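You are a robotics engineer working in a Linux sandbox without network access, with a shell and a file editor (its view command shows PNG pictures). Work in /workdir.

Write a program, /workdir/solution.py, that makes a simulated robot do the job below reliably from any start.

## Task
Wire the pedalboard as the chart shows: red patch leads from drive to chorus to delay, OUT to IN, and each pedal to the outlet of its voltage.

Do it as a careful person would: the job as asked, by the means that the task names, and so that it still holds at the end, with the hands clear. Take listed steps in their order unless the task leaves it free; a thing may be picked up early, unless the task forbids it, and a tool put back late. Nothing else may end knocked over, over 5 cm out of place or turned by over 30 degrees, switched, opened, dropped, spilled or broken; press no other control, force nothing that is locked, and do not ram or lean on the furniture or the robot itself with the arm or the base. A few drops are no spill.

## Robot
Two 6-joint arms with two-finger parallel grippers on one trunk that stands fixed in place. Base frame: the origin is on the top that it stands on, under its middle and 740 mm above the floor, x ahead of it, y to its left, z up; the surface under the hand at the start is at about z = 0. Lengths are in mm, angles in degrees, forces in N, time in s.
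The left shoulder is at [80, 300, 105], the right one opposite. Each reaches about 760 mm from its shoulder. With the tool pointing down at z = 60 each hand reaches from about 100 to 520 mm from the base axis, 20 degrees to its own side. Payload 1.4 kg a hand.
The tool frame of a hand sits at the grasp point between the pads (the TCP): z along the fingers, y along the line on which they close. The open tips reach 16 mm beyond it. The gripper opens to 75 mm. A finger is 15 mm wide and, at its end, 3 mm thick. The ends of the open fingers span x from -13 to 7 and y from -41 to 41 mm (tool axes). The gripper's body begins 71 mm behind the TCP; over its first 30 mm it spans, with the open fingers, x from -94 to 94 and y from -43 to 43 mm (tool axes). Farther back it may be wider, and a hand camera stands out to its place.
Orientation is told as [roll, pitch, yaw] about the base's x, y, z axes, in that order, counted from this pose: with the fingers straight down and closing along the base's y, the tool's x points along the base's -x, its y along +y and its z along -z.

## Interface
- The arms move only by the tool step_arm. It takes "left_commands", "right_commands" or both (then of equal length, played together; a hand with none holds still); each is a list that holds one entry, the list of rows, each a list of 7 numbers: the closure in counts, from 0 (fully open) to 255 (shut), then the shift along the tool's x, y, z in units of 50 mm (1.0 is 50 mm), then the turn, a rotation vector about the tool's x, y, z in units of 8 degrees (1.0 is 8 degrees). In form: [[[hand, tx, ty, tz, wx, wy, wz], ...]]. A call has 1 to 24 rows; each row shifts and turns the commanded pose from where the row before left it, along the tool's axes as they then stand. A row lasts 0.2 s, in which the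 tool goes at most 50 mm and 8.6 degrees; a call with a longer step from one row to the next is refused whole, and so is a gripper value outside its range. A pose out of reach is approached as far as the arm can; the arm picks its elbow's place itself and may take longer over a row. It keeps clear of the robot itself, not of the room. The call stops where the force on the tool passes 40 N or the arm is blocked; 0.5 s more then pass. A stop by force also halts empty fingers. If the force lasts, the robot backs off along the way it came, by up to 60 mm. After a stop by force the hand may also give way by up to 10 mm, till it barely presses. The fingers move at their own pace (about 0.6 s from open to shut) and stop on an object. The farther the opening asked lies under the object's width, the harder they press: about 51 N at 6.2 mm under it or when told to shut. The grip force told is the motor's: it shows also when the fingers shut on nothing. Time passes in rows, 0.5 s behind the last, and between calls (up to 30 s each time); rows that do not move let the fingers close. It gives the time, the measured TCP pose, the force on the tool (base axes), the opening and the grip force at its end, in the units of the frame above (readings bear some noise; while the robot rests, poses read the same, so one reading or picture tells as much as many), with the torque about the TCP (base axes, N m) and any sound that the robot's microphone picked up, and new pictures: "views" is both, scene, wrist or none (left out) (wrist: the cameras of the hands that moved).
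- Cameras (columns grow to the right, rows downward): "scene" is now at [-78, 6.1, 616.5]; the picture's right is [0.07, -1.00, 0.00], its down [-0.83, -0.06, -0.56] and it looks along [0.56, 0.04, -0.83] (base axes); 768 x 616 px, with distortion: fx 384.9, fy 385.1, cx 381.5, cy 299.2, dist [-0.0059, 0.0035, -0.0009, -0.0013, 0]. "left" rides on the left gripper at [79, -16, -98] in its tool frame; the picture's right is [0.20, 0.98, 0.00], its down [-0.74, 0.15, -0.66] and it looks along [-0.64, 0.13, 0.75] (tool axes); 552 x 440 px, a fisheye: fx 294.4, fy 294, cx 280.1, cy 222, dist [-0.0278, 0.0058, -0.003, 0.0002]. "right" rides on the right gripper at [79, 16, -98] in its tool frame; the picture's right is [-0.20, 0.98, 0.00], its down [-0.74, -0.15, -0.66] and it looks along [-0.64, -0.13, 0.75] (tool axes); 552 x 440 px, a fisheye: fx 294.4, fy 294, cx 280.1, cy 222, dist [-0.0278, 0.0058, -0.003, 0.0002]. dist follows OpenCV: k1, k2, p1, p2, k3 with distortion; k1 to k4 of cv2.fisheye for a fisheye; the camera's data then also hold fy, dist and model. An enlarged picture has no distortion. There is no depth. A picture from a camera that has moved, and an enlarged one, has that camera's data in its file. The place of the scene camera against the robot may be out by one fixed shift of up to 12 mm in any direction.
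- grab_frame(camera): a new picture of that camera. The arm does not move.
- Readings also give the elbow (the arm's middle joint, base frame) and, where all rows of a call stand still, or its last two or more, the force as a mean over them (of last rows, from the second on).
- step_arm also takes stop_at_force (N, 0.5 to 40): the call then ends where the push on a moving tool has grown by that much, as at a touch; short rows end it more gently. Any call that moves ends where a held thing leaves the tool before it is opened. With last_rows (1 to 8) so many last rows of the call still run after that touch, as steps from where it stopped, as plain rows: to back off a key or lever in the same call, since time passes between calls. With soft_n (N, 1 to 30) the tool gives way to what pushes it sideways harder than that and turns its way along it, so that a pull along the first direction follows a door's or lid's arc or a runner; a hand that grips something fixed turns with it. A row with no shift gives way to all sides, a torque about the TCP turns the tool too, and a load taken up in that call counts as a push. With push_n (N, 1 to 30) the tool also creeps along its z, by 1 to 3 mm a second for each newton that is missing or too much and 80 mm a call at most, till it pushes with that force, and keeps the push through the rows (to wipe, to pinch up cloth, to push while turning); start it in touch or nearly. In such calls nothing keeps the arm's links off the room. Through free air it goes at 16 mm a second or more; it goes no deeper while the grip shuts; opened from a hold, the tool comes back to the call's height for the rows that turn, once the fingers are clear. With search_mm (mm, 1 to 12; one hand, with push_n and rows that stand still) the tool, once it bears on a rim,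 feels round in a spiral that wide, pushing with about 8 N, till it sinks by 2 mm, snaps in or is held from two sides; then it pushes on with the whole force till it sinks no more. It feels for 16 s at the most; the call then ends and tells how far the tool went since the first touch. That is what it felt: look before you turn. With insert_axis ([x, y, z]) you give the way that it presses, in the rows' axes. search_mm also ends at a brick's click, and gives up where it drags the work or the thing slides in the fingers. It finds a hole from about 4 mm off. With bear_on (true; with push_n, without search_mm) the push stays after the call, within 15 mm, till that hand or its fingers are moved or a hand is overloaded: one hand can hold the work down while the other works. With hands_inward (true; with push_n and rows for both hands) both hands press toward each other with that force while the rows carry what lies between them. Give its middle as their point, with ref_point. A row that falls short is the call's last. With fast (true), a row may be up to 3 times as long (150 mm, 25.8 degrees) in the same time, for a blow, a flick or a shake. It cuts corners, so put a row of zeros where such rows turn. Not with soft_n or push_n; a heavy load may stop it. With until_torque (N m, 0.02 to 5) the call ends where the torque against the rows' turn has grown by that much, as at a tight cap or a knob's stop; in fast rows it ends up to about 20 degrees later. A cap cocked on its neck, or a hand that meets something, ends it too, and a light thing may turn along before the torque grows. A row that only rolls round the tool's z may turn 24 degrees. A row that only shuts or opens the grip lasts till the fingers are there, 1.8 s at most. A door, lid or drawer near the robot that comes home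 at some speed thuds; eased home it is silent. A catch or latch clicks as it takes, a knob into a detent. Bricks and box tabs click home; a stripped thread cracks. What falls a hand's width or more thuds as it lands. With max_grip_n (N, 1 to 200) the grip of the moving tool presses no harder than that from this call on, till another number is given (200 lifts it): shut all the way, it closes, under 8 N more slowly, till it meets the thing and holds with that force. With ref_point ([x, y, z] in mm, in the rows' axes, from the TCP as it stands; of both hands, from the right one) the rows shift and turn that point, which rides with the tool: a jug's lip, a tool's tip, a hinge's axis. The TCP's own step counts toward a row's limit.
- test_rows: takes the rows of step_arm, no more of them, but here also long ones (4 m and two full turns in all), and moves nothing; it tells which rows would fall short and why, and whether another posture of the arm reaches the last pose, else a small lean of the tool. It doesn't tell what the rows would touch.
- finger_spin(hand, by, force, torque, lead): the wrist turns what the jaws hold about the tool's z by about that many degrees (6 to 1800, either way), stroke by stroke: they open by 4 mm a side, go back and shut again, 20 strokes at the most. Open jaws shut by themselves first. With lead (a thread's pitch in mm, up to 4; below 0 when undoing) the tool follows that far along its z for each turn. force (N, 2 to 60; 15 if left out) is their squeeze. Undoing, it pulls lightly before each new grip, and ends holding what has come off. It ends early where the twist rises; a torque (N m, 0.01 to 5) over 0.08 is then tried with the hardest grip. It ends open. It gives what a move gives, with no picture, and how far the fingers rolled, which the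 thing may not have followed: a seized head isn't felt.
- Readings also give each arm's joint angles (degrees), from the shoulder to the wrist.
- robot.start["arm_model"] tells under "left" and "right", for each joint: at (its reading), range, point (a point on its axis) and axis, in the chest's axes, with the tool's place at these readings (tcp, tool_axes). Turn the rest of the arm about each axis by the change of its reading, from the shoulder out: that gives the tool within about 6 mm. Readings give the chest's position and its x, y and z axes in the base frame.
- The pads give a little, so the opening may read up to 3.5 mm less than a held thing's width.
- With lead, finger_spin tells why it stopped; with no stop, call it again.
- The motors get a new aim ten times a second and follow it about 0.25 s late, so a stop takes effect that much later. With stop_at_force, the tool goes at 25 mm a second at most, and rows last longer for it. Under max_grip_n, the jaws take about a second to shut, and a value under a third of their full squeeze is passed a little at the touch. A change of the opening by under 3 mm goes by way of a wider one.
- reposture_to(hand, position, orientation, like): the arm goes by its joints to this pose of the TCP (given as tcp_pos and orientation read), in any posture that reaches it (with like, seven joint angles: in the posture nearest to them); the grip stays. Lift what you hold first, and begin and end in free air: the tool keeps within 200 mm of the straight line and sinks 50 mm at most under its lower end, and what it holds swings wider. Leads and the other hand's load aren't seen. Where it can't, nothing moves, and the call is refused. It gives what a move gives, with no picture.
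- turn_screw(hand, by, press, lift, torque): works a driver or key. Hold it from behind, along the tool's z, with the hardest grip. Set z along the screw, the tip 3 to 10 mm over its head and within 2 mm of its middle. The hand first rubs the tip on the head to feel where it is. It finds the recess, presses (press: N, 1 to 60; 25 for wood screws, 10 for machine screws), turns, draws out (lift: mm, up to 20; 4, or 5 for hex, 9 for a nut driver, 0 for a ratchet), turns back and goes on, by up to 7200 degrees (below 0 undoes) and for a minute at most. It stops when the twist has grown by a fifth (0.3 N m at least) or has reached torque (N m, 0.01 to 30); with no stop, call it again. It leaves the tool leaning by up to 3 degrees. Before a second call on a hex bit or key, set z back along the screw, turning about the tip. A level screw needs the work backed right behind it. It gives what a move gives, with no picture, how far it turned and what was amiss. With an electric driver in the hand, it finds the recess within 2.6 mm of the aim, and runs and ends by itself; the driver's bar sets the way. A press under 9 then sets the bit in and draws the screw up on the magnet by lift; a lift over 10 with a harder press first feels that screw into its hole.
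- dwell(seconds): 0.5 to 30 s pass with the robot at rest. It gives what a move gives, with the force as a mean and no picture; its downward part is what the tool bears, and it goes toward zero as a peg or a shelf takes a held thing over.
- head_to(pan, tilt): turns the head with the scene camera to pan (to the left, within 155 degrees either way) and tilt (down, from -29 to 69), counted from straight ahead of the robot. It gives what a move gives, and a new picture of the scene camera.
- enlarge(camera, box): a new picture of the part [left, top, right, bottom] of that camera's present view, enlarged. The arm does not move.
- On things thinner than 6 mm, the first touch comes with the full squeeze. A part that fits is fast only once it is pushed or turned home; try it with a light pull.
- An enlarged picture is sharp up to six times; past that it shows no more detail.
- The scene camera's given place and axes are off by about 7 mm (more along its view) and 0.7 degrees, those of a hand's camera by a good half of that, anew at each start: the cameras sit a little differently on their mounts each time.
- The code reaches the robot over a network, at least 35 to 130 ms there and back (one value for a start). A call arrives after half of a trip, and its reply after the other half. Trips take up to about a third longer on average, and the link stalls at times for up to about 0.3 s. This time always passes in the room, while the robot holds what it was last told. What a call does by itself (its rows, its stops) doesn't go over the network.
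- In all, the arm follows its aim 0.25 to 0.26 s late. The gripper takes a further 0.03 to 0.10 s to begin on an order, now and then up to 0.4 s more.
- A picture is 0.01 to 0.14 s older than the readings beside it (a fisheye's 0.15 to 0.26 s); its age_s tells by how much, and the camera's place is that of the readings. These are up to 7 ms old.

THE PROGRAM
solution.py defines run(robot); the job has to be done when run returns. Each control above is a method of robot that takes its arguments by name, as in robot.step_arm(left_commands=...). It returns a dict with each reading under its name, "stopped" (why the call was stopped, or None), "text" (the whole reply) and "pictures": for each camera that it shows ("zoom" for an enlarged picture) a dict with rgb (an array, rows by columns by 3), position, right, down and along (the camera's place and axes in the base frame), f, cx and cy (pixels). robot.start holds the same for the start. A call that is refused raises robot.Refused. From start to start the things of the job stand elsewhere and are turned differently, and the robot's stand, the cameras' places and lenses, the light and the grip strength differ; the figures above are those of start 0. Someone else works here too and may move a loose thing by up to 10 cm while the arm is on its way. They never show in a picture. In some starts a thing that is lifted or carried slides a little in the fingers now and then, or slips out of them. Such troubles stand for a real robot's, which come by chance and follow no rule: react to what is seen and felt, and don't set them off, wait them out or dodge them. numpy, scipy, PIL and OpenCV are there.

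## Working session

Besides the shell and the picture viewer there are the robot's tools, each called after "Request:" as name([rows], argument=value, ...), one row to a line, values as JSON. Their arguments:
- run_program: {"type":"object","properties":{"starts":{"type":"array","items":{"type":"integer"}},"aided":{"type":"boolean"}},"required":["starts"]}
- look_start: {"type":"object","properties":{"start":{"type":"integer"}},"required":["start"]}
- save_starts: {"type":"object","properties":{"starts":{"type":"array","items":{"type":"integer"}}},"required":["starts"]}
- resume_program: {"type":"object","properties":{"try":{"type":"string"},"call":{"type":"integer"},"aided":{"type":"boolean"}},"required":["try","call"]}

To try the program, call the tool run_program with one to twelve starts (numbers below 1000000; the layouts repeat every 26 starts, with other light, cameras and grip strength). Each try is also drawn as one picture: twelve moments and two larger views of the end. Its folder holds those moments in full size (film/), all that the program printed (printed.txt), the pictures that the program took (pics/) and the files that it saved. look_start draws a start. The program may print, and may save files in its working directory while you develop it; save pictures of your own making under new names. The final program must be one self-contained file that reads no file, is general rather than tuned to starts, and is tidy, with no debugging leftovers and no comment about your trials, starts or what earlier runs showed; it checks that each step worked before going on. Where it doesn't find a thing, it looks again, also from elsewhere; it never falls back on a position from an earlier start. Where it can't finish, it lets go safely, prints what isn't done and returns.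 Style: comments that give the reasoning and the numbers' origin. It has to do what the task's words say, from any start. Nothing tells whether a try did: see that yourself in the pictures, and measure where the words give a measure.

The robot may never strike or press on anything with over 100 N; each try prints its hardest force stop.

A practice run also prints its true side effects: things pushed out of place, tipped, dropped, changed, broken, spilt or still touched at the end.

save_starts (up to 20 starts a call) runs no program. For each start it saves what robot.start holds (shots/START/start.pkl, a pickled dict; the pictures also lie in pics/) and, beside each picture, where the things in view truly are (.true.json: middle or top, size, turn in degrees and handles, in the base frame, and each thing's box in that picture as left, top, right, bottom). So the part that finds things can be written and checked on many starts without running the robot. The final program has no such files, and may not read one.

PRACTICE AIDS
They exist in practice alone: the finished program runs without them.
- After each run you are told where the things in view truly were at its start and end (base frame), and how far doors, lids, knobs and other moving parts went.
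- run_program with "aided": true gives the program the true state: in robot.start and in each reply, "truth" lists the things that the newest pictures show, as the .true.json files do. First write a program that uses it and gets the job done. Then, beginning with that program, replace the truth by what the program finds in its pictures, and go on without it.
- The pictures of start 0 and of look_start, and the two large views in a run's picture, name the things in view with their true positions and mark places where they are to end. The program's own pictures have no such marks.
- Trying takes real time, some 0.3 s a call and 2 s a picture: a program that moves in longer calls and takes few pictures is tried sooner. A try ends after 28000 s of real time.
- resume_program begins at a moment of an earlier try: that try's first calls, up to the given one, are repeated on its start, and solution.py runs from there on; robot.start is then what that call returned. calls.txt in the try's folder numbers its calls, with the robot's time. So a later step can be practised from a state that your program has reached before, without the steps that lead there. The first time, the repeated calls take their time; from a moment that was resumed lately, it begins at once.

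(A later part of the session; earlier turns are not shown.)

```bash
cd /workdir && cat src/80_plan.py
```

```text
# ---------------------------------------------------------------------------------------------
# Weighing moves. Costs are in rough units of risk: 0 is a clean move, 4 is as bad as a move more.
# ---------------------------------------------------------------------------------------------
NEVER = 1000.0
TABLE_X, TABLE_Y = TABLE[..., 0], TABLE[..., 1]
PATCH_ZONE = (TABLE_Y > -40) & (TABLE_X < 0)      # where the red leads are handled, and end as loops
FRONT = (TABLE_Y > -200) & (TABLE_X < 0)          # that, and where both arms reach to hand a plug over


def leeway(arm, tool):
    """Degrees left to the arm's nearest joint limit, at a pose and on rising from it."""
    return np.minimum(arm.slack(tool), arm.slack(tool.shifted(LIFT * Z)))


def toll(slack):
    """What a pose costs an arm: nothing well within its joints' ranges, NEVER at their ends."""
    return np.where(slack < 4, NEVER, 2 * ramp(slack, 15, 0))


def strain(arm, tool):
    return toll(leeway(arm, tool))


def socket_strain(arm, kind, socket, held):
    way = [[x, 0, z] for x in (kind.home + 4, -16) for z in (0, CARRY - SOCKET_Z)]
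    return toll(arm.slack(Pose(p=SOCKETS[socket] + way) @ held.inv()).min())


def distances(taken):
    """From each cell to the nearest taken one; below zero within them."""
    inside, outside = (cv2.distanceTransform(m.astype(np.uint8), cv2.DIST_L2, 3) for m in (taken, ~taken))
    return outside - inside


def crossings(bench, end):
    """The points of this lead's cable where other loose leads of its kind cross it."""
    others = [other.cable for other in bench.ends
              if other.kind is end.kind and other.seen and not other.socket and other not in (end, end.mate)]
    return end.cable[apart(end.cable, np.concatenate(others)) < LINK] if others else []


def hoisting_place(bench, arm, near=()):
    """A place well off the board where the arm reaches all the way up, near some points or else near the hand."""
    places = TABLE[::15, ::15, :2][distances(bench.overhead.board)[::15, ::15] > (90 if len(near) else 60)]
    slack = np.min([arm.slack(aloft(arm, places, z)) for z in (*HOISTING, TOP)], 0)
    wanted = np.mean(near, 0) if len(near) else arm.pose(CORNER)[:2]
    return places[np.argmin(np.linalg.norm(places - wanted, axis=1) + 25 * toll(slack - 4))]


def sink(bench, arm):
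    """Bring a hoisted plug down to where plugs are carried."""
    height = arm.pose(CORNER)[2]
    if height > HOISTING[0]:
        point = hoisting_place(bench, arm)
        arm.move(*[aloft(arm, point, z) for z in np.linspace(height, 100, 8)], speed=25, free=False)


class Move:
    """Something an arm could do with an end: "plug" it in, "carry" it to a spot, "tow" it, or "hoist"
    it, lay its mate at a spot and plug it in. tools: where the hand takes hold, and where it lets go."""

    def __init__(self, cost, what, end, arm, tools, **details):
        self.what, self.end, self.arm, self.tools = what, end, arm, tools
        self.held = self.socket = self.spot = self.path = self.opening = None
        tried = end.tried + end.mate.tried * (what == "tow")
        self.cost = float(cost) + 2.0 * tried.count(what)          # don't go on with what doesn't help
        self.__dict__.update(details)


def best_of(moves):
    """The cheapest move that keeps the arm clear of the robot itself; None if there is none."""
    moves = sorted((move for move in moves if move and move.cost < NEVER), key=lambda move: move.cost)
    return next((move for move in moves if move.arm.clears(move.tools)), None)


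class Ground:
    """The table as it matters to one loose end: what else lies there, and what can be done with it.

    socket: where it is to go next, if anywhere. reserved: a map of where it must not lie."""

    def __init__(self, bench, end, socket=None, reserved=False):
        self.bench, self.end, self.kind, self.socket = bench, end, end.kind, socket
        self.grip = grip_on(end.kind, end.kind.grips[0], 20)
        self.takers = [arm for arm in bench.arms if socket and any(
            socket_strain(arm, end.kind, socket, grip_on(end.kind, end.kind.grips[0], pitch)) < NEVER
            for pitch in (20, 30))] or bench.arms
        maps = bench.overhead.maps
        self.things = (np.maximum(maps["solid"], maps["red"]) > 0.5).astype(np.uint8)
        for other in bench.ends:
            if other.socket:                      # the map shows raised cables out of their place
                paint(self.things, SOCKETS[other.socket] - [0 * X, 1.5 * other.kind.length * X], 5, 1)
            elif other.seen:
                paint(self.things, other.seen.at(np.array([4, other.kind.back - 4])), 2 * other.kind.radius, 1)
        self.all = distances(self.things > 0)
        self.others = self.without((end, 130))
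        # Besides, a plug is hard to take within 45 mm of the board or where it can't be seen.
        self.off_table = (maps["hidden"] > 0) | ((TABLE_X > -30) & (np.abs(TABLE_Y) < 268))
        self.off_table |= (TABLE_X < bench.left.base.p[0] + PLINTH) | (TABLE_Y < max(bench.right.wall + 80, -520))
        self.barred = self.off_table | reserved

    def without(self, *parts):
        """The map of things without some plugs, each with a length of its cable, and their shadows."""
        things = self.things.copy()
        for end, length in parts:
            if end.seen and end.cable is not None:
                paint(things, end.seen.at(np.array([2, end.kind.length - 4])), 2 * end.kind.radius + 6, 0)
                paint(things, end.cable[:int(length / LINK)], 2 * end.kind.cable_radius + 5, 0)
        return cv2.morphologyEx(things, cv2.MORPH_OPEN, disc(3)) > 0

    def awkward(self, free, plugs):
        """How hard a stack of lying plugs would be to take for the socket, given a map of free distances."""
        room = free[cells(plugs.at(np.linspace(0, self.kind.length, 5)[:, None]))].min(0)
        tool = plugs.pose @ self.grip.inv()
        slack = np.max([leeway(arm, tool) for arm in self.takers], 0)
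        return np.maximum(0, 28 - room) / 4 + (9 if self.socket else 4) * ramp(slack, 30, 0) ** 2

    def crowding(self, plug, s, reverse, r):
        """What it costs that other things lie where the fingers come down, on both sides of this radius."""
        along, aside = np.meshgrid(s + (1 if reverse else -1) * np.arange(-3, 15.0), np.arange(r + 4, r + 11))
        return 16 * max(self.others[cells(plug.at(along) + side * aside[..., None] * way_of(plug.yaw + 90))].mean()
                        for side in (-1, 1))

    def covering(self):
        """What it costs that a cable runs onto the plug, as an unbroken straight line shows. If it
        lies on top, it gets shut in between the fingers and carried off, and pulls its own plugs out."""
        plug, maps = self.end.seen, self.bench.overhead.maps
        starts = plug.at(np.arange(0, self.kind.back + 3, 2.0)) + np.array([-3, 0, 3])[:, None, None] * way_of(plug.yaw + 90)
        rays = cells(starts.reshape(-1, 1, 1, 2) + way_of(np.arange(0, 360, 6.0))[:, None] * np.arange(36)[:, None])
        unbroken = np.cumprod(np.maximum(maps["solid"][rays], maps["red"][rays]) > 0.5, -1)
        foreign = self.others & (distances(self.bench.overhead.board) > 12)       # the board and its shadow are dark too
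        return 9 * ramp((unbroken * foreign[rays]).sum(-1).max(), 9, 17)

    def opening(self, move):
        """The fingers come down as wide apart as the neighbours allow, up to 11 mm a side."""
        towing, tool = move.what == "tow", move.tools[0]
        radius, things = (self.kind.cable_radius, self.things) if towing else (self.kind.radius, self.others)
        least = opening_for(radius + SKEW * (not towing and abs((tool.inv() @ self.end.seen.pose).R[1, 0]) > 0.1))
        for opening in (2 * radius + 22, max(least, 2 * radius + 16)):
            aside = np.arange(radius + 7, opening / 2 + 7)
            under = tool(list(itertools.product((-6, 0, 6, 10), np.r_[-aside, aside], CORNER[2:])))
            if not things[cells(under)].any() and self.bench.room(tool, opening) > 5:
                return opening
        return least

    def grips(self):
        """The ways to take the plug: cost, arm, the tool's pose, the plug's pose in tool axes, and whether
        it can go into a socket when held so. Fingers that come down askew turn it as they close."""
        kind, plug = self.kind, self.end.seen
        doubt = self.covering() + 20 * max(0, 0.75 - plug.score)
        for reverse, pitch, shorter, askew in itertools.product((False, True), (20, 30, 8), (0, 11), (0, -25, 25)):
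            options, radius = [], kind.radius + SKEW * bool(askew)
            for s in kind.grips:
                s -= shorter + 7                  # the pads' middle; they reach 14 mm ahead of their corners
                turned = Lying(kind, plug.at(s) + (s - kind.pin - kind.body / 2) * way_of(plug.yaw + askew), plug.yaw + askew)
                s += -7 if reverse else 7
                held = grip_on(kind, s, pitch, reverse)
                tool = turned.pose @ held.inv()
                room = self.bench.room(tool, opening_for(radius))
                options.append((self.crowding(turned, s, reverse, radius) + self.bench.missed(turned.at(s))
                                + 0.2 * len(options) + max(0, 5 - room) / 2 + NEVER * (room < 0.5), tool, held))
            cost, tool, held = min(options, key=lambda option: option[0])
            for arm in self.bench.arms:
                total = cost + doubt + abs(pitch - 20) / 12 + shorter / 11 + abs(askew) / 14 + strain(arm, tool)
                if total < NEVER:
                    yield total, arm, tool, held, pitch >= 20 and not (reverse or shorter)

    def reach_of_cable(self, points, length):
        """The cost of drawing a point of the lead to these places, with that much cable to its mate."""
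        mate = self.end.mate
        if not mate.socket:
            return 0.0
        span = np.linalg.norm(points - SOCKETS[mate.socket][:2] - (self.kind.home - self.kind.length) * X[:2], axis=-1)
        return 50 * np.maximum(0, (span + 20) / max(length, 1) - 0.8)

    def over_loops(self, points):
        """The cost of drawing a power lead to these places across the red loops, which would prop it up."""
        if self.kind is PATCH or not self.bench.ends[0].socket:
            return 0.0
        mate = self.end.mate
        anchor = SOCKETS[mate.socket][:2] - 60 * X[:2] if mate.socket else (mate.seen or self.end.seen).middle
        red = cv2.dilate(self.bench.overhead.maps["red"], disc(21)) > 0.5
        return 12.0 * red[cells(np.linspace(points, anchor, 40))].any(0)

    def carries(self, cost, arm, tool, held):
        """The best spots to lay the plug with this grip. To put it back as it lay helps nothing."""
        kind, plug = self.kind, self.end.seen
        spots = np.array(list(itertools.product(range(-70, -300, -15), range(-440, 300, 15), range(-100, 101, 20))), float)
        middles, yaws = spots[:, :2], spots[:, 2]
        laid, swing = Lying(kind, middles, yaws), (plug.yaw - yaws + 180) % 360 - 180
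        sprung = Lying(kind, middles, yaws + np.clip(0.4 * swing, -40, 40))       # let go, the cable turns it back
        free = distances(self.others | self.barred)
        effort = np.linalg.norm(middles - plug.middle, axis=1) / 150 + np.abs(swing) / 70
        total = (np.maximum(self.awkward(free, laid), self.awkward(free, sprung)) + effort + 8 * (effort < 0.35)
                 + self.reach_of_cable(laid.at(kind.length), kind.cable) + strain(arm, laid.pose @ held.inv())
                 + self.over_loops(laid.at(kind.length)))
        for k in np.argsort(total)[:30]:
            spot = Lying(kind, middles[k], yaws[k])
            tools = [tool, spot.pose @ held.inv()]
            if total[k] < NEVER and self.bench.room(tools[1], opening_for(kind.radius)) > 8:
                yield Move(cost + 3 + total[k], "carry", self.end, arm, tools, held=held, spot=spot)

    def doubts(self, line):
        """For each point of a traced cable: at how many points before it another cable runs so
        close that the trace could have changed over to it."""
        aside = unit(np.gradient(line, axis=0)) @ [[0, 1], [-1, 0]]
        offsets = np.array([-3.5, -2, 2, 3.5]) + 2 * self.kind.cable_radius * np.array([-1, -1, 1, 1])
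        return np.cumsum((self.all[cells(line + offsets[:, None, None] * aside)] < 0).any(0))

    def tows(self, with_mate=False, length=None):
        """The best ways to tow the plug by its cable. Like a trailer, the piece from the pinch to
        the plug swings into line with the pull: tan(a / 2) shrinks by e for each of its lengths.
        length: how much cable there is to the other plug, if not all of it."""
        end, kind, line = self.end, self.kind, self.end.cable
        if len(line) < 8:
            return
        claimed = self.bench.overhead.claimed.copy()
        for other in self.bench.ends:             # loose leads of the other kind are to be left alone as well
            if other.kind is not kind and other.seen and not other.socket:
                paint(claimed, np.r_[[other.seen.at(0)], other.cable], 20, 1)
        doubled = (np.linalg.norm(line[:, None] - line, axis=-1) < 7).sum(1) > 4      # there both strands would be pinched
        doubts = 0.25 * self.doubts(line) + 6 * claimed[cells(line)] + 5 * doubled
        free = distances(self.without((end, kind.cable), *[(end.mate, 0)] * int(with_mate)) | self.barred)
        ways, lengths = (a.ravel() for a in np.meshgrid(np.arange(0, 360, 15.0), np.arange(30, 240, 25.0)))
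        pulls, options = lengths[:, None] * way_of(ways), []

        def trail(plug, pinch, arc):
            rod = pinch - plug.middle
            askew = (heading(rod) - ways + 180) % 360 - 180
            swing = np.degrees(2 * np.arctan(np.tan(np.radians(askew / 2)) * np.exp(-lengths / np.linalg.norm(rod)))) - askew
            taut = (np.abs(askew) < 80) & (np.linalg.norm(rod) > 0.7 * (arc + kind.body / 2 + 10))
            middles = np.where(taut[:, None], pinch + pulls - np.linalg.norm(rod) * way_of(heading(rod) + swing), plug.middle)
            return taut, Lying(kind, middles, plug.yaw + swing * taut), swing

        for i in range(4, len(line) - 3, 2):
            pinch, yaw, rest = line[i], heading(line[i - 2] - line[i + 2]), (length or kind.cable) - i * LINK
            if self.all[cells(pinch)] > 1 or self.bench.overhead.maps["hidden"][cells(pinch)]:
                continue
            fingers = pinch + np.array([-10, 10])[:, None] * way_of(yaw + 90)
            taut, plugs, swing = trail(end.seen, pinch, i * LINK)
            cost = (self.awkward(free, plugs) + lengths / 150 + np.abs(swing) / 40 + i * LINK / 300 + NEVER * ~taut
                    + self.reach_of_cable(pinch + pulls, rest) + self.bench.missed(pinch) + self.over_loops(pinch + pulls) + doubts[i]
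                    + 1.5 * max(0, 7 - self.all[cells(fingers)].min())            # a neighbour could be caught
                    + 4 * claimed[cells(np.linspace(pinch, pinch + pulls, 80))].max(0)    # it would get woven in
                    + (max(0, 120 - rest) / 8 if end.mate.socket else 0))         # there it hangs in the air
            if with_mate:
                mates = trail(end.mate.seen, pinch, rest)[1]
                cost += self.awkward(free, mates) + np.maximum(0, 30 - np.linalg.norm(mates.middle - plugs.middle, axis=1)) / 2
            for arm, way in itertools.product(self.bench.arms, (yaw, yaw + 180)):
                first = strain(arm, fingers_at([*pinch, 0], way, 5))
                if first < NEVER:
                    total = cost + first + strain(arm, fingers_at(np.c_[pinch + pulls, 0 * ways], way + swing, 5))
                    options += [(total[k], arm, pinch, way, pulls[k], swing[k], plugs.middle[k], plugs.yaw[k])
                                for k in np.argsort(total)[:10] if total[k] < NEVER]
        for cost, arm, pinch, yaw, pull, swing, *spot in sorted(options, key=lambda option: option[0])[:250]:
            tools = [fingers_at([*(pinch + t * pull), 0], yaw + t * swing, 5) for t in np.linspace(0, 1, 5)]
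            if all(self.bench.room(tool, opening_for(kind.cable_radius)) > 4 for tool in tools):
                yield Move(3.5 + cost, "tow", end, arm, tools, spot=Lying(kind, *spot))

    def pay_out(self, arm, socket):
        """The best way to lay this end, with its lead hanging from a hand that is bound for a socket:
        cost, spot and the hand's path. A lead keeps the fold at its middle, so it comes to lie as a V
        from where the plug lands to the socket, with legs that span 250 mm. The hand follows that
        V, as far towards the robot as it reaches. A wide V to the right leaves the middle free; to
        the left there is room only for a narrow one, which can shove the plug against the board."""
        kind, bench, goal = self.kind, self.bench, SOCKETS[socket][:2]
        chords = np.array(list(itertools.product(range(-120, 270, 15), range(-345, 190, 15))), float)
        chords = chords[(np.abs(chords[:, 1]) > np.maximum(60, np.abs(chords[:, 0]))) & (np.linalg.norm(chords, axis=1) < 380)]
        widths = np.linalg.norm(chords, axis=1)
        landings = goal + (kind.home - kind.length) * X[:2] + chords
        depths = np.sqrt(250 ** 2 - widths ** 2 / 4) * np.sign(chords[:, 1])
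        backs = depths[:, None] * unit(chords) @ [[0, 1], [-1, 0]]
        yaws = heading((chords / 2 - 0.7 * backs).T)              # the legs splay outwards
        laid = Lying(kind, landings - 35 * way_of(yaws), yaws)
        free = distances(self.without((self.end, kind.cable), (self.end.mate, kind.cable)) | self.barred)
        ground = distances(self.off_table | PATCH_ZONE)
        cost = (np.minimum(self.awkward(free, laid), 6 + Ground(bench, self.end).awkward(free, laid))     # or one move more
                + np.maximum(0, 50 - free[cells(laid.middle)]) / 10 + np.maximum(0, 10 - free[cells(landings)]) / 6
                + np.where(chords[:, 1] < 0, np.abs(widths - 300) / 70, 9)
                + NEVER * (ground[cells(landings)] < 5) + toll(arm.slack(aloft(arm, landings, TOP))))
        k, shares = (a.ravel() for a in np.meshgrid(np.argsort(cost)[:150], (1, 0.8, 0.6, 0.4)))
        folds = landings[k] - chords[k] / 2 + shares[:, None] * backs[k]
        front = goal - [120, 0] + 0 * folds
        paths = np.concatenate([np.linspace(landings[k], folds, 9, False), np.linspace(folds, front, 8, False),
                                np.linspace(front, front + [55, 0], 3)]).swapaxes(0, 1)
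        plugs = np.array([end.seen.middle for end in bench.ends
                          if end.seen and not end.socket and end not in (self.end, self.end.mate)] + [TABLE[0, 0, :2]])
        slack = arm.slack(aloft(arm, paths.reshape(-1, 2), np.tile(PAYING_OUT, len(k)))).reshape(len(k), -1).min(1)
        cost = (cost[k] + 3 * (1 - shares) + toll(slack - 4) + np.maximum(0, 25 - ground[cells(paths[:, 3:-1])].min(1)) / 6
                + (np.maximum(0, 35 - np.linalg.norm(paths[:, :, None] - plugs, axis=-1).min(1)) / 12).sum(1))
        best = cost.argmin()
        return cost[best], Lying(kind, laid.middle[k[best]], yaws[k[best]]), paths[best]

    def all_carries(self):
        """A few carries with each arm's best grip from behind, and with its best from the front."""
        best = {}
        for cost, arm, tool, held, _ in sorted(self.grips(), key=lambda grip: grip[0]):
            way = arm, held.R[0, 0] > 0
            if way not in best and arm.clears([tool]):
                best[way] = cost, arm, tool, held
        return [move for grip in best.values() for move in itertools.islice(self.carries(*grip), 3)]

    def best_move(self, mates=None):
        """The best move towards the socket. mates: the ground for its mate, if the lead is to be hoisted."""
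        moves, ways, least = [], {}, NEVER
        if mates:                                 # whatever comes first, the mate has to be laid in the end
            ways = {arm: mates.pay_out(arm, self.socket) for arm in self.takers}
            least = min(way[0] for way in ways.values())
            self.takers = [arm for arm in self.takers if ways[arm][0] < least + 5]
        # A plug that may belong to another lead is better laid out in the open first, where its cable shows.
        doubt = 2 * max(0, 4 - self.end.sureness) * bool(self.end.mate.socket)
        for cost, arm, tool, held, forward in self.grips() if self.socket else []:
            cost += doubt + socket_strain(arm, self.kind, self.socket, held) if forward else NEVER
            if cost < NEVER and least < NEVER and arm in ways:
                laying, spot, path = ways[arm]
                moves.append(Move(cost + laying - least, "hoist", self.end, arm, [tool],
                                  held=held, socket=self.socket, spot=spot, path=path))
            elif cost < NEVER:
                moves.append(Move(cost, "plug", self.end, arm, [tool], held=held, socket=self.socket))
        move = best_of(moves)
        if move and move.cost < 3.5:              # no move that only prepares costs less
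            return move
        return best_of([move, *self.all_carries(), *itertools.islice(self.tows(), 8)])
```

```bash
cd /workdir && cat src/90_job.py
```

```text
# ---------------------------------------------------------------------------------------------
# The job
# ---------------------------------------------------------------------------------------------
# A connection is a kind of lead and two sockets. It begins at the right one, which leaves the other
# plug free on the left. The red leads come first, as the power leads will lie across them. Of those
# the drive's leads, so that no fixed cable takes up the slack of the longest run.
PATCHES = [(PATCH, ("delay", IN), ("chorus", OUT)), (PATCH, ("chorus", IN), ("drive", OUT))]
STEPS = 60                                        # three times what the job takes with a setback at every other plug


def lies_in(zone, end):
    return end.kind is BARREL and end.seen is not None and zone[cells(end.seen.middle + 8 * Y[:2])]


def in_the_way(end):
    """Does this power lead lie in front of the pedals, with its plug or a good part of its cable?
    Or has it been carried across others, which would now take it along wherever they go?"""
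    if end.kind is not BARREL or not end.seen:
        return False
    across = end.traced < UNTRACED and FRONT[cells(end.cable)].mean() > 0.2
    return lies_in(FRONT, end) or across or "carry" in end.tried + end.mate.tried


def hooked(end):
    """Does the board hold this lead? Leads lie folded in two. If the fold is lost from sight under
    the deck, and so far in that it reaches the cheek at the board's end, it may go round that."""
    x, y = end.seen.at(end.kind.length + end.kind.cable / 2)
    return end.traced == UNTRACED and x > BOARD[0][0] and y < BOARD[0][1] + 15


def runs_to_board(bench, end):
    """Does a cable of this lead reach the board within half its length?"""
    edge = distances(bench.overhead.board)
    return any(edge[cells(e.cable[:int(e.kind.cable / 2 / LINK)])].min() < 4 for e in (end, end.mate) if e.seen)


def on_the_supply(bench):
    """Where a cable lies across the blank strip between the supply's name and its voltages, if one does."""
    y, half, _, top, _ = BOXES["supply"]
    strip = grid([26, y, top + BARREL.cable_radius], Y, X, half - 4, 3, 0.5)
    shade = np.nan_to_num(bench.views[1].sample(strip)).max(-1).min(0)
    return strip[len(strip) // 2, shade < 0.5 * np.median(shade)]


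def off_the_supply(bench, loose):
    """A move that draws a lead off the supply, if it lies over it with its plugs behind the board.
    None if there is no need."""
    ends = [end for end in loose if end.seen and end.seen.middle[0] > BOARD[1][0] and end.tried.count("tow") < 2]
    on_cable = on_the_supply(bench)
    if not ends or not len(on_cable):
        return None
    end, pinch = max(ends, key=lambda end: end.seen.middle[1]), on_cable[len(on_cable) // 2]
    tools = [fingers_at(pinch - BARREL.cable_radius * Z, 0, 5), fingers_at([-40, BOARD[0][1] - 130, 0], 0, 5)]
    return Move(0, "tow", end, bench.right, tools, opening=25, spot=Lying(BARREL, tools[1].p + 170 * unit(X + Y / 2), 25))


def make_room(bench, loose):
    """A move that gets a power plug out of where a red loop is going to cover it. None if there is no need."""
    for end in sorted((end for end in loose if lies_in(PATCH_ZONE, end)), key=lambda end: end.seen.middle[1]):
        if len(end.tried + end.mate.tried) < 5:
            ground = Ground(bench, end, None, PATCH_ZONE)
            moves = list(itertools.islice(ground.tows(lies_in(PATCH_ZONE, end.mate)), 8))
            if not any(move.cost < 14 for move in moves):
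                moves += ground.all_carries()
            move = best_of(moves)
            if move:
                return move
    return None


def draw_out(bench, end):
    """A move that tows a lead's cable, to draw a plug that isn't in sight out of its hiding place."""
    known = [e for e in bench.ends if e.kind is end.kind and e.seen and not (e.socket and e.mate.socket)]
    traced = end.mate.seen and len(end.mate.cable) > 10
    line = end.mate.cable if traced else bench.overhead.stray_cable(end.kind, known)
    if len(line) <= 10:
        return None
    # Act as if the plug lay where the trace becomes unsure.
    sure = (Ground(bench, end).doubts(line) < 20).sum()
    line = end.cable = line[:max(sure, 36)][::-1]
    yaw = heading(line[0] - line[2])
    end.seen = Lying(end.kind, line[0] + (end.kind.body / 2 + 10) * way_of(yaw), yaw)
    ground = Ground(bench, end, None, PATCH_ZONE * (end.kind is BARREL))
    move = best_of(itertools.islice(ground.tows(length=len(line) * LINK), 8))
    if not move:
        end.seen = end.cable = None
    return move


def against(end):
    """What speaks against beginning a connection with this end."""
    plug, mate = end.seen, end.mate.seen or end.seen
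    if end.kind is PATCH:                         # the right plug of the lead that lies farther right
        left = (mate.middle - plug.middle) @ way_of(plug.yaw + 90) < 0
        return 8 * left + (plug.middle + mate.middle) @ [0.02, 0.05] + 4 * (end.mate.seen is None)
    return 0.5 * end.traced                       # a cable that can be traced all along is in no knot


def begin(bench, ends, link, reserved=None):
    """The best move towards beginning a connection with one of these ends. A free power lead is
    hoisted on the way. reserved: where its other plug must not wait."""
    moves = []
    for doubt, end in sorted(((against(end), end) for end in ends), key=lambda choice: choice[0]):
        if not any(move.cost < doubt for move in moves):
            mates = None
            if end.kind is BARREL and not end.caught:
                mates = Ground(bench, end.mate, *((link[2], PATCH_ZONE) if reserved is None else (None, reserved)))
            move = Ground(bench, end, link[1], PATCH_ZONE * (end.kind is BARREL)).best_move(mates)
            if move:
                move.cost += doubt
                moves.append(move)
    return min(moves, key=lambda move: move.cost, default=None)


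def finish(bench, link):
    """The best move towards the second socket of a connection. If a power lead's second plug is out
    of sight, in doubt or hard to get at, the lead is better drawn out by its first, and laid anew."""
    first, socket = next((bench.filled[a], b) for a, b in (link[1:], link[:0:-1]) if a in bench.filled)
    end = first.mate
    ground = Ground(bench, end, socket, PATCH_ZONE * (end.kind is BARREL))
    move = end.seen and ground.best_move()
    if end.kind is BARREL and not end.caught and first.tried.count("redo") < 2 and not (move and move.cost < 16):
        arm = Ground(bench, first, first.socket).takers[-1]
        cost, spot, path = ground.pay_out(arm, first.socket)
        if cost < NEVER:
            return Move(0, "redo", first, arm, [], held=ground.grip, socket=first.socket, spot=spot, path=path)
    return move


def clear_front(bench):
    """A move that gets a power lead out of the red leads' way; None if there is no need. It is put
    into the supply, and its other plug waits where the arms can hand it over, or else on the right.
    A lead that the board holds goes to the delay at once, before it is dragged any farther under
    the deck: that run is the shortest and passes no red loop."""
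    loose = [end for end in bench.ends if not end.socket]
    spare = [end for end in loose if in_the_way(end) and not end.mate.socket]
    drive, chorus, delay = bench.feeds
    links = [link for link in bench.feeds if not bench.plugs_in(link)]
    at_board = [end for end in spare if runs_to_board(bench, end)]
    draped = at_board if len(on_the_supply(bench)) else []
    caught = [end for end in spare if end.caught or (end in at_board and not draped and hooked(end))]
    free = [end for end in draped or spare if end not in caught]
    lost = [end for end in loose if end.kind is BARREL and not (end.seen or end.mate.seen)]
    move = off_the_supply(bench, loose)
    if not move and lost and (lost[0].tried + lost[0].mate.tried).count("tow") < 2:
        move = draw_out(bench, lost[0])
    if not move and bench.plugs_in(delay) == 1 and any(end.caught and end.mate.socket for end in loose):
        move = finish(bench, delay)
    if not move and caught and delay in links:
        for end in caught:
            end.caught = end.mate.caught = True
        move = begin(bench, [end for end in spare if end.caught], delay)
    if not move and free:
        alone = all(end in (spare[0], spare[0].mate) for end in spare)
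        link = chorus if chorus in links and not alone else links[0]
        move = begin(bench, free, link, None if link is drive else FRONT)
    return move or make_room(bench, loose)


def next_move(bench, link):
    """The best move towards a connection; None if there is none to be seen."""
    if bench.plugs_in(link):
        return finish(bench, link)
    spare = [end for end in bench.ends if end.kind is link[0] and end.seen and not (end.socket or end.mate.socket)]
    return (link[0] is PATCH and clear_front(bench)) or begin(bench, spare, link)


def search(bench, link):
    """A plug that is needed isn't in sight. Look down with the hand cameras where it was and where
    its cable leads; failing that, tow the cable to draw the plug out of its hiding place."""
    lost = [end for end in bench.ends if end.kind is link[0] and not end.socket and not end.seen]
    places = [end.mate.cable[-1] for end in lost if end.mate.seen] + [end.places[-1].middle for end in lost if end.places]
    if any(not end.mate.seen for end in lost):
        places += [np.array(place) for place in itertools.product((-200.0, -80.0), (150, 0, -150, -300))] + [np.array([90.0, -340])]
    print("SEARCH", places)
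    bench.look([place for k, place in enumerate(places) if not k or apart(place[None], np.array(places[:k])) > 50])
    move = next_move(bench, link)
    for end in sorted(lost, key=lambda end: not end.mate.socket):
        if not move and not end.seen:
            move = draw_out(bench, end)
    return move


def detour(move):
    """The poses that a plug passes on its way from the table, and the height at which it travels."""
    end, plug = move.end, move.end.seen
    if move.what == "plug" and end.kind is PATCH and not end.mate.socket:
        # The stiff red lead moves as a U. Drawn in low from the left, its other plug lags on that side.
        ways = (plug_pose([x, SOCKETS[move.socket][1] + aside, 30], 0)
                for aside in (100, 70, 40) for x in (min(plug.middle[0] + 30, -90), -90, -65, -45))
        via = [way for way in ways if move.arm.slack(way @ move.held.inv()) > 12][:1]
        if plug.middle[1] < SOCKETS[move.socket][1] - 20:         # on the way there it has to clear a finished loop
            via = [raised(way, CARRY) for way in via] + via
        return via, SOCKET_Z + 10 if via else CARRY
    # A plug from beside the board goes round the corner rather than drag its cable over the boxes.
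    return [plug_pose([-50, plug.middle[1], CARRY], plug.yaw)] * int(plug.middle[0] > -20 and move.path is None), CARRY


def perform(bench, move):
    end, arm, plug, held = move.end, move.arm, move.end.seen, move.held
    end.tried.append(move.what)
    print("STEP", move.what, bench.ends.index(end), end.seen.middle, round(end.seen.yaw), arm.side, "cost", round(move.cost, 1),
          move.socket, move.spot and (move.spot.middle.round().tolist(), round(move.spot.yaw)),
          (move.tools[0](CORNER)[:2].round().tolist(), move.tools[-1](CORNER)[:2].round().tolist()) if move.what == "tow" else
          ("pitch", round(np.degrees(np.arcsin(move.held.R[2, 0]))), "rev" * bool(move.held.R[0, 0] > 0)))
    note("move", what=move.what, path=move.path, spot=move.spot and (move.spot.middle, move.spot.yaw))
    via, height = detour(move)
    bench.misses.append(move.tools[0](CORNER)[:2] if move.tools else plug.middle)
    if move.what == "redo":
        Plugging(bench, arm, end, move.socket, held).pull_out()
    else:
        arm.opening = move.opening or Ground(bench, end).opening(move)
        if move.what == "tow":
            tow(arm, end, move.tools[0], move.tools[-1])
            end.places.append(move.spot)
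            bench.misses.pop()
            return
        held = pick(bench, arm, end, move.tools[0], move.held, (via[0].p[2] if via else CARRY) - end.kind.radius)
    try:
        if move.what == "carry":
            lay(arm, end, move.held, move.spot, via)
        else:
            if socket_strain(arm, end.kind, move.socket, held) == NEVER:
                raise Setback(f"the {end.kind.name} plug sits too askew in the {arm.side} hand")
            if move.path is not None:             # leads that lie across it get dragged towards where it rises
                hoist(arm, end, hoisting_place(bench, arm, crossings(bench, end) if move.what == "hoist" else ()))
                bench.paid_out(end, move.spot)
                pay_out(arm, end, move.path)
            plugging = Plugging(bench, arm, end, move.socket, held)
            plugging.approach(via, height)
            plugging.insert()
    except Setback:
        print("   first", __import__("sys").exc_info()[1])
        if arm.holding and arm.gap > 3 and not end.socket:        # lay it where it is easy to take again
            sink(bench, arm)
            end.seen = plug
            spot = next((carry.spot for carry in Ground(bench, end, move.socket).carries(0, arm, arm.pose, move.held)), plug)
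            back = (arm.pose @ move.held).shifted(-20 * X)
            lay(arm, end, move.held, spot, [back, raised(back, CARRY)])
        raise
    bench.misses.pop()


def hands_off(bench):
    """After a setback: lower what a hand still holds, let go and rise."""
    for arm in bench.arms:
        if not arm.parked:
            try:
                if arm.holding:
                    sink(bench, arm)
                tip = arm.pose(CORNER)
                if arm.holding and tip[2] > 20 and distances(bench.overhead.board)[cells(tip)] > 30:
                    arm.move(arm.pose.shifted((5 - tip[2]) * Z), speed=20, free=False)
                let_go(arm)
            except (Setback, bench.robot.Refused) as trouble:
                print("Setback in letting go:", trouble)


def reseat(bench, end, depth):
    """Take a plugged end again, and push it home."""
    held = grip_on(end.kind, end.kind.grips[0], 20)
    arm = min(bench.arms, key=lambda arm: socket_strain(arm, end.kind, end.socket, held))
    print("STEP reseat", end.socket, depth)
    end.tried.append("reseat")
    plugging = Plugging(bench, arm, end, end.socket, held)
    plugging.take_again(end.kind.home if depth is None else depth)
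    plugging.press()
    let_go(arm)


def unseated(bench):
    """The plugged ends that don't show to be home, with their depths. The picture is good to 1.5 mm,
    so one that was heard or felt to go home gets twice that."""
    doubtful = {}
    for end, depth in bench.depths().items():
        if depth is not None and depth > end.kind.home - (3.0 if end.home else 1.5):
            end.home = True
        elif not (end.home and end.tried[-1:] == ["reseat"]):
            end.home, doubtful[end] = False, depth
    return doubtful


def off_the_robot(bench):
    """If a power lead's loop lies against the robot's foot, draw it towards the board and aside.
    Returns whether there was such a loop, and a place to pinch it."""
    maps, end = bench.overhead.maps, bench.filled["delay", POWER]
    ahead, aside, _ = np.moveaxis(bench.left.base.inv()(TABLE) - PLINTH * X, -1, 0)
    cables = (maps["solid"] > 0.5) & (ahead > 0) & (ahead < 110) & (np.abs(aside) < 215)      # between the shoulders
    parts = cv2.connectedComponents(cv2.dilate(cables.astype(np.uint8), disc(5)))[1] * cables
    near = ahead < 10
    loops = np.isin(parts, np.intersect1d(parts[near & cables], parts[ahead > 60]))
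    print("   nearest", ahead[cables & (distances(~cables) > 1)].min(initial=110))
    if not loops.any() or end.tried.count("tow") > 3:
        return False
    points, tips, options = TABLE[loops][::3, :2], TABLE[loops & near][:, :2], []
    for yaw, arm, shift in itertools.product(range(-120, 121, 15), bench.arms, (-60, 60)):
        line = points[:, None] + np.arange(-10, 11, 2.0)[:, None] * way_of(yaw)
        beside = np.mean([cables[cells(line + off * way_of(yaw + 90))].mean(1) for off in (-11, -8, -5, 5, 8, 11)], 0)
        tools = [fingers_at((points + pull) @ [X, Y], yaw, 5) for pull in ([0, 0], [50, shift])]
        costs = (10 * (1 - cables[cells(line)].mean(1)) + 30 * beside + apart(points, tips) / 30 + (shift > 0)
                 + sum(strain(arm, tool) for tool in tools) + bench.missed(points))
        options.append((costs.min(), arm, [Pose(tool.R, tool.p[costs.argmin()]) for tool in tools]))
    move = best_of(Move(cost, "tow", end, arm, tools) for cost, arm, tools in options if cost < NEVER)
    if move:
        print("STEP loop", 0, move.arm.side, "cost", move.cost, [tool(CORNER) for tool in move.tools])
        end.tried.append("tow")
        bench.misses.append(move.tools[0](CORNER)[:2])
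        move.arm.opening = opening_for(BARREL.cable_radius)
        tow(move.arm, end, *move.tools)
    return bool(move)


def advance(bench):
    """Take the job one step on from a fresh look. Returns False when no step is left to take."""
    bench.look()
    note("look", bench=bench)
    for arm in bench.arms:
        if len(arm.sights) < 2:
            bench.calibrate(arm)
            return True
    filled = bench.filled.values()
    if len(filled) == len(bench.ends) or not all(end.home for end in filled):
        for end, depth in unseated(bench).items():
            if end.tried.count("reseat") < 3:
                reseat(bench, end, depth)
                return True
    for link in PATCHES + bench.feeds:
        move = bench.plugs_in(link) < 2 and (next_move(bench, link) or search(bench, link))
        if move:
            perform(bench, move)
            return True
    return len(filled) == len(bench.ends) and off_the_robot(bench)


def run(robot):
    bench = Bench(robot)
    for _ in range(STEPS):
        try:
            if not advance(bench):
                break
        except Exception as trouble:              # a refused call or a fit that fails is a setback like the others
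            print("   trace", "" if isinstance(trouble, Setback) else __import__("traceback").format_exc())
            print("Setback:", trouble)
            hands_off(bench)
    for arm in bench.arms:
        try:
            arm.park()
        except (Setback, robot.Refused) as trouble:
            print(f"The {arm.side} arm isn't parked:", trouble)
    seated = [socket for socket, end in bench.filled.items() if end.home]
    print("   DONE" if len(seated) == 10 else "   STUCK")
    if not bench.feeds:
        print("Not done: the power leads.")
    for kind, *sockets in PATCHES + bench.feeds:
        if not all(socket in seated for socket in sockets):
            print(f"Not done: the {kind.name} lead between the {sockets[0][0]} and the {sockets[1][0]}.")
```

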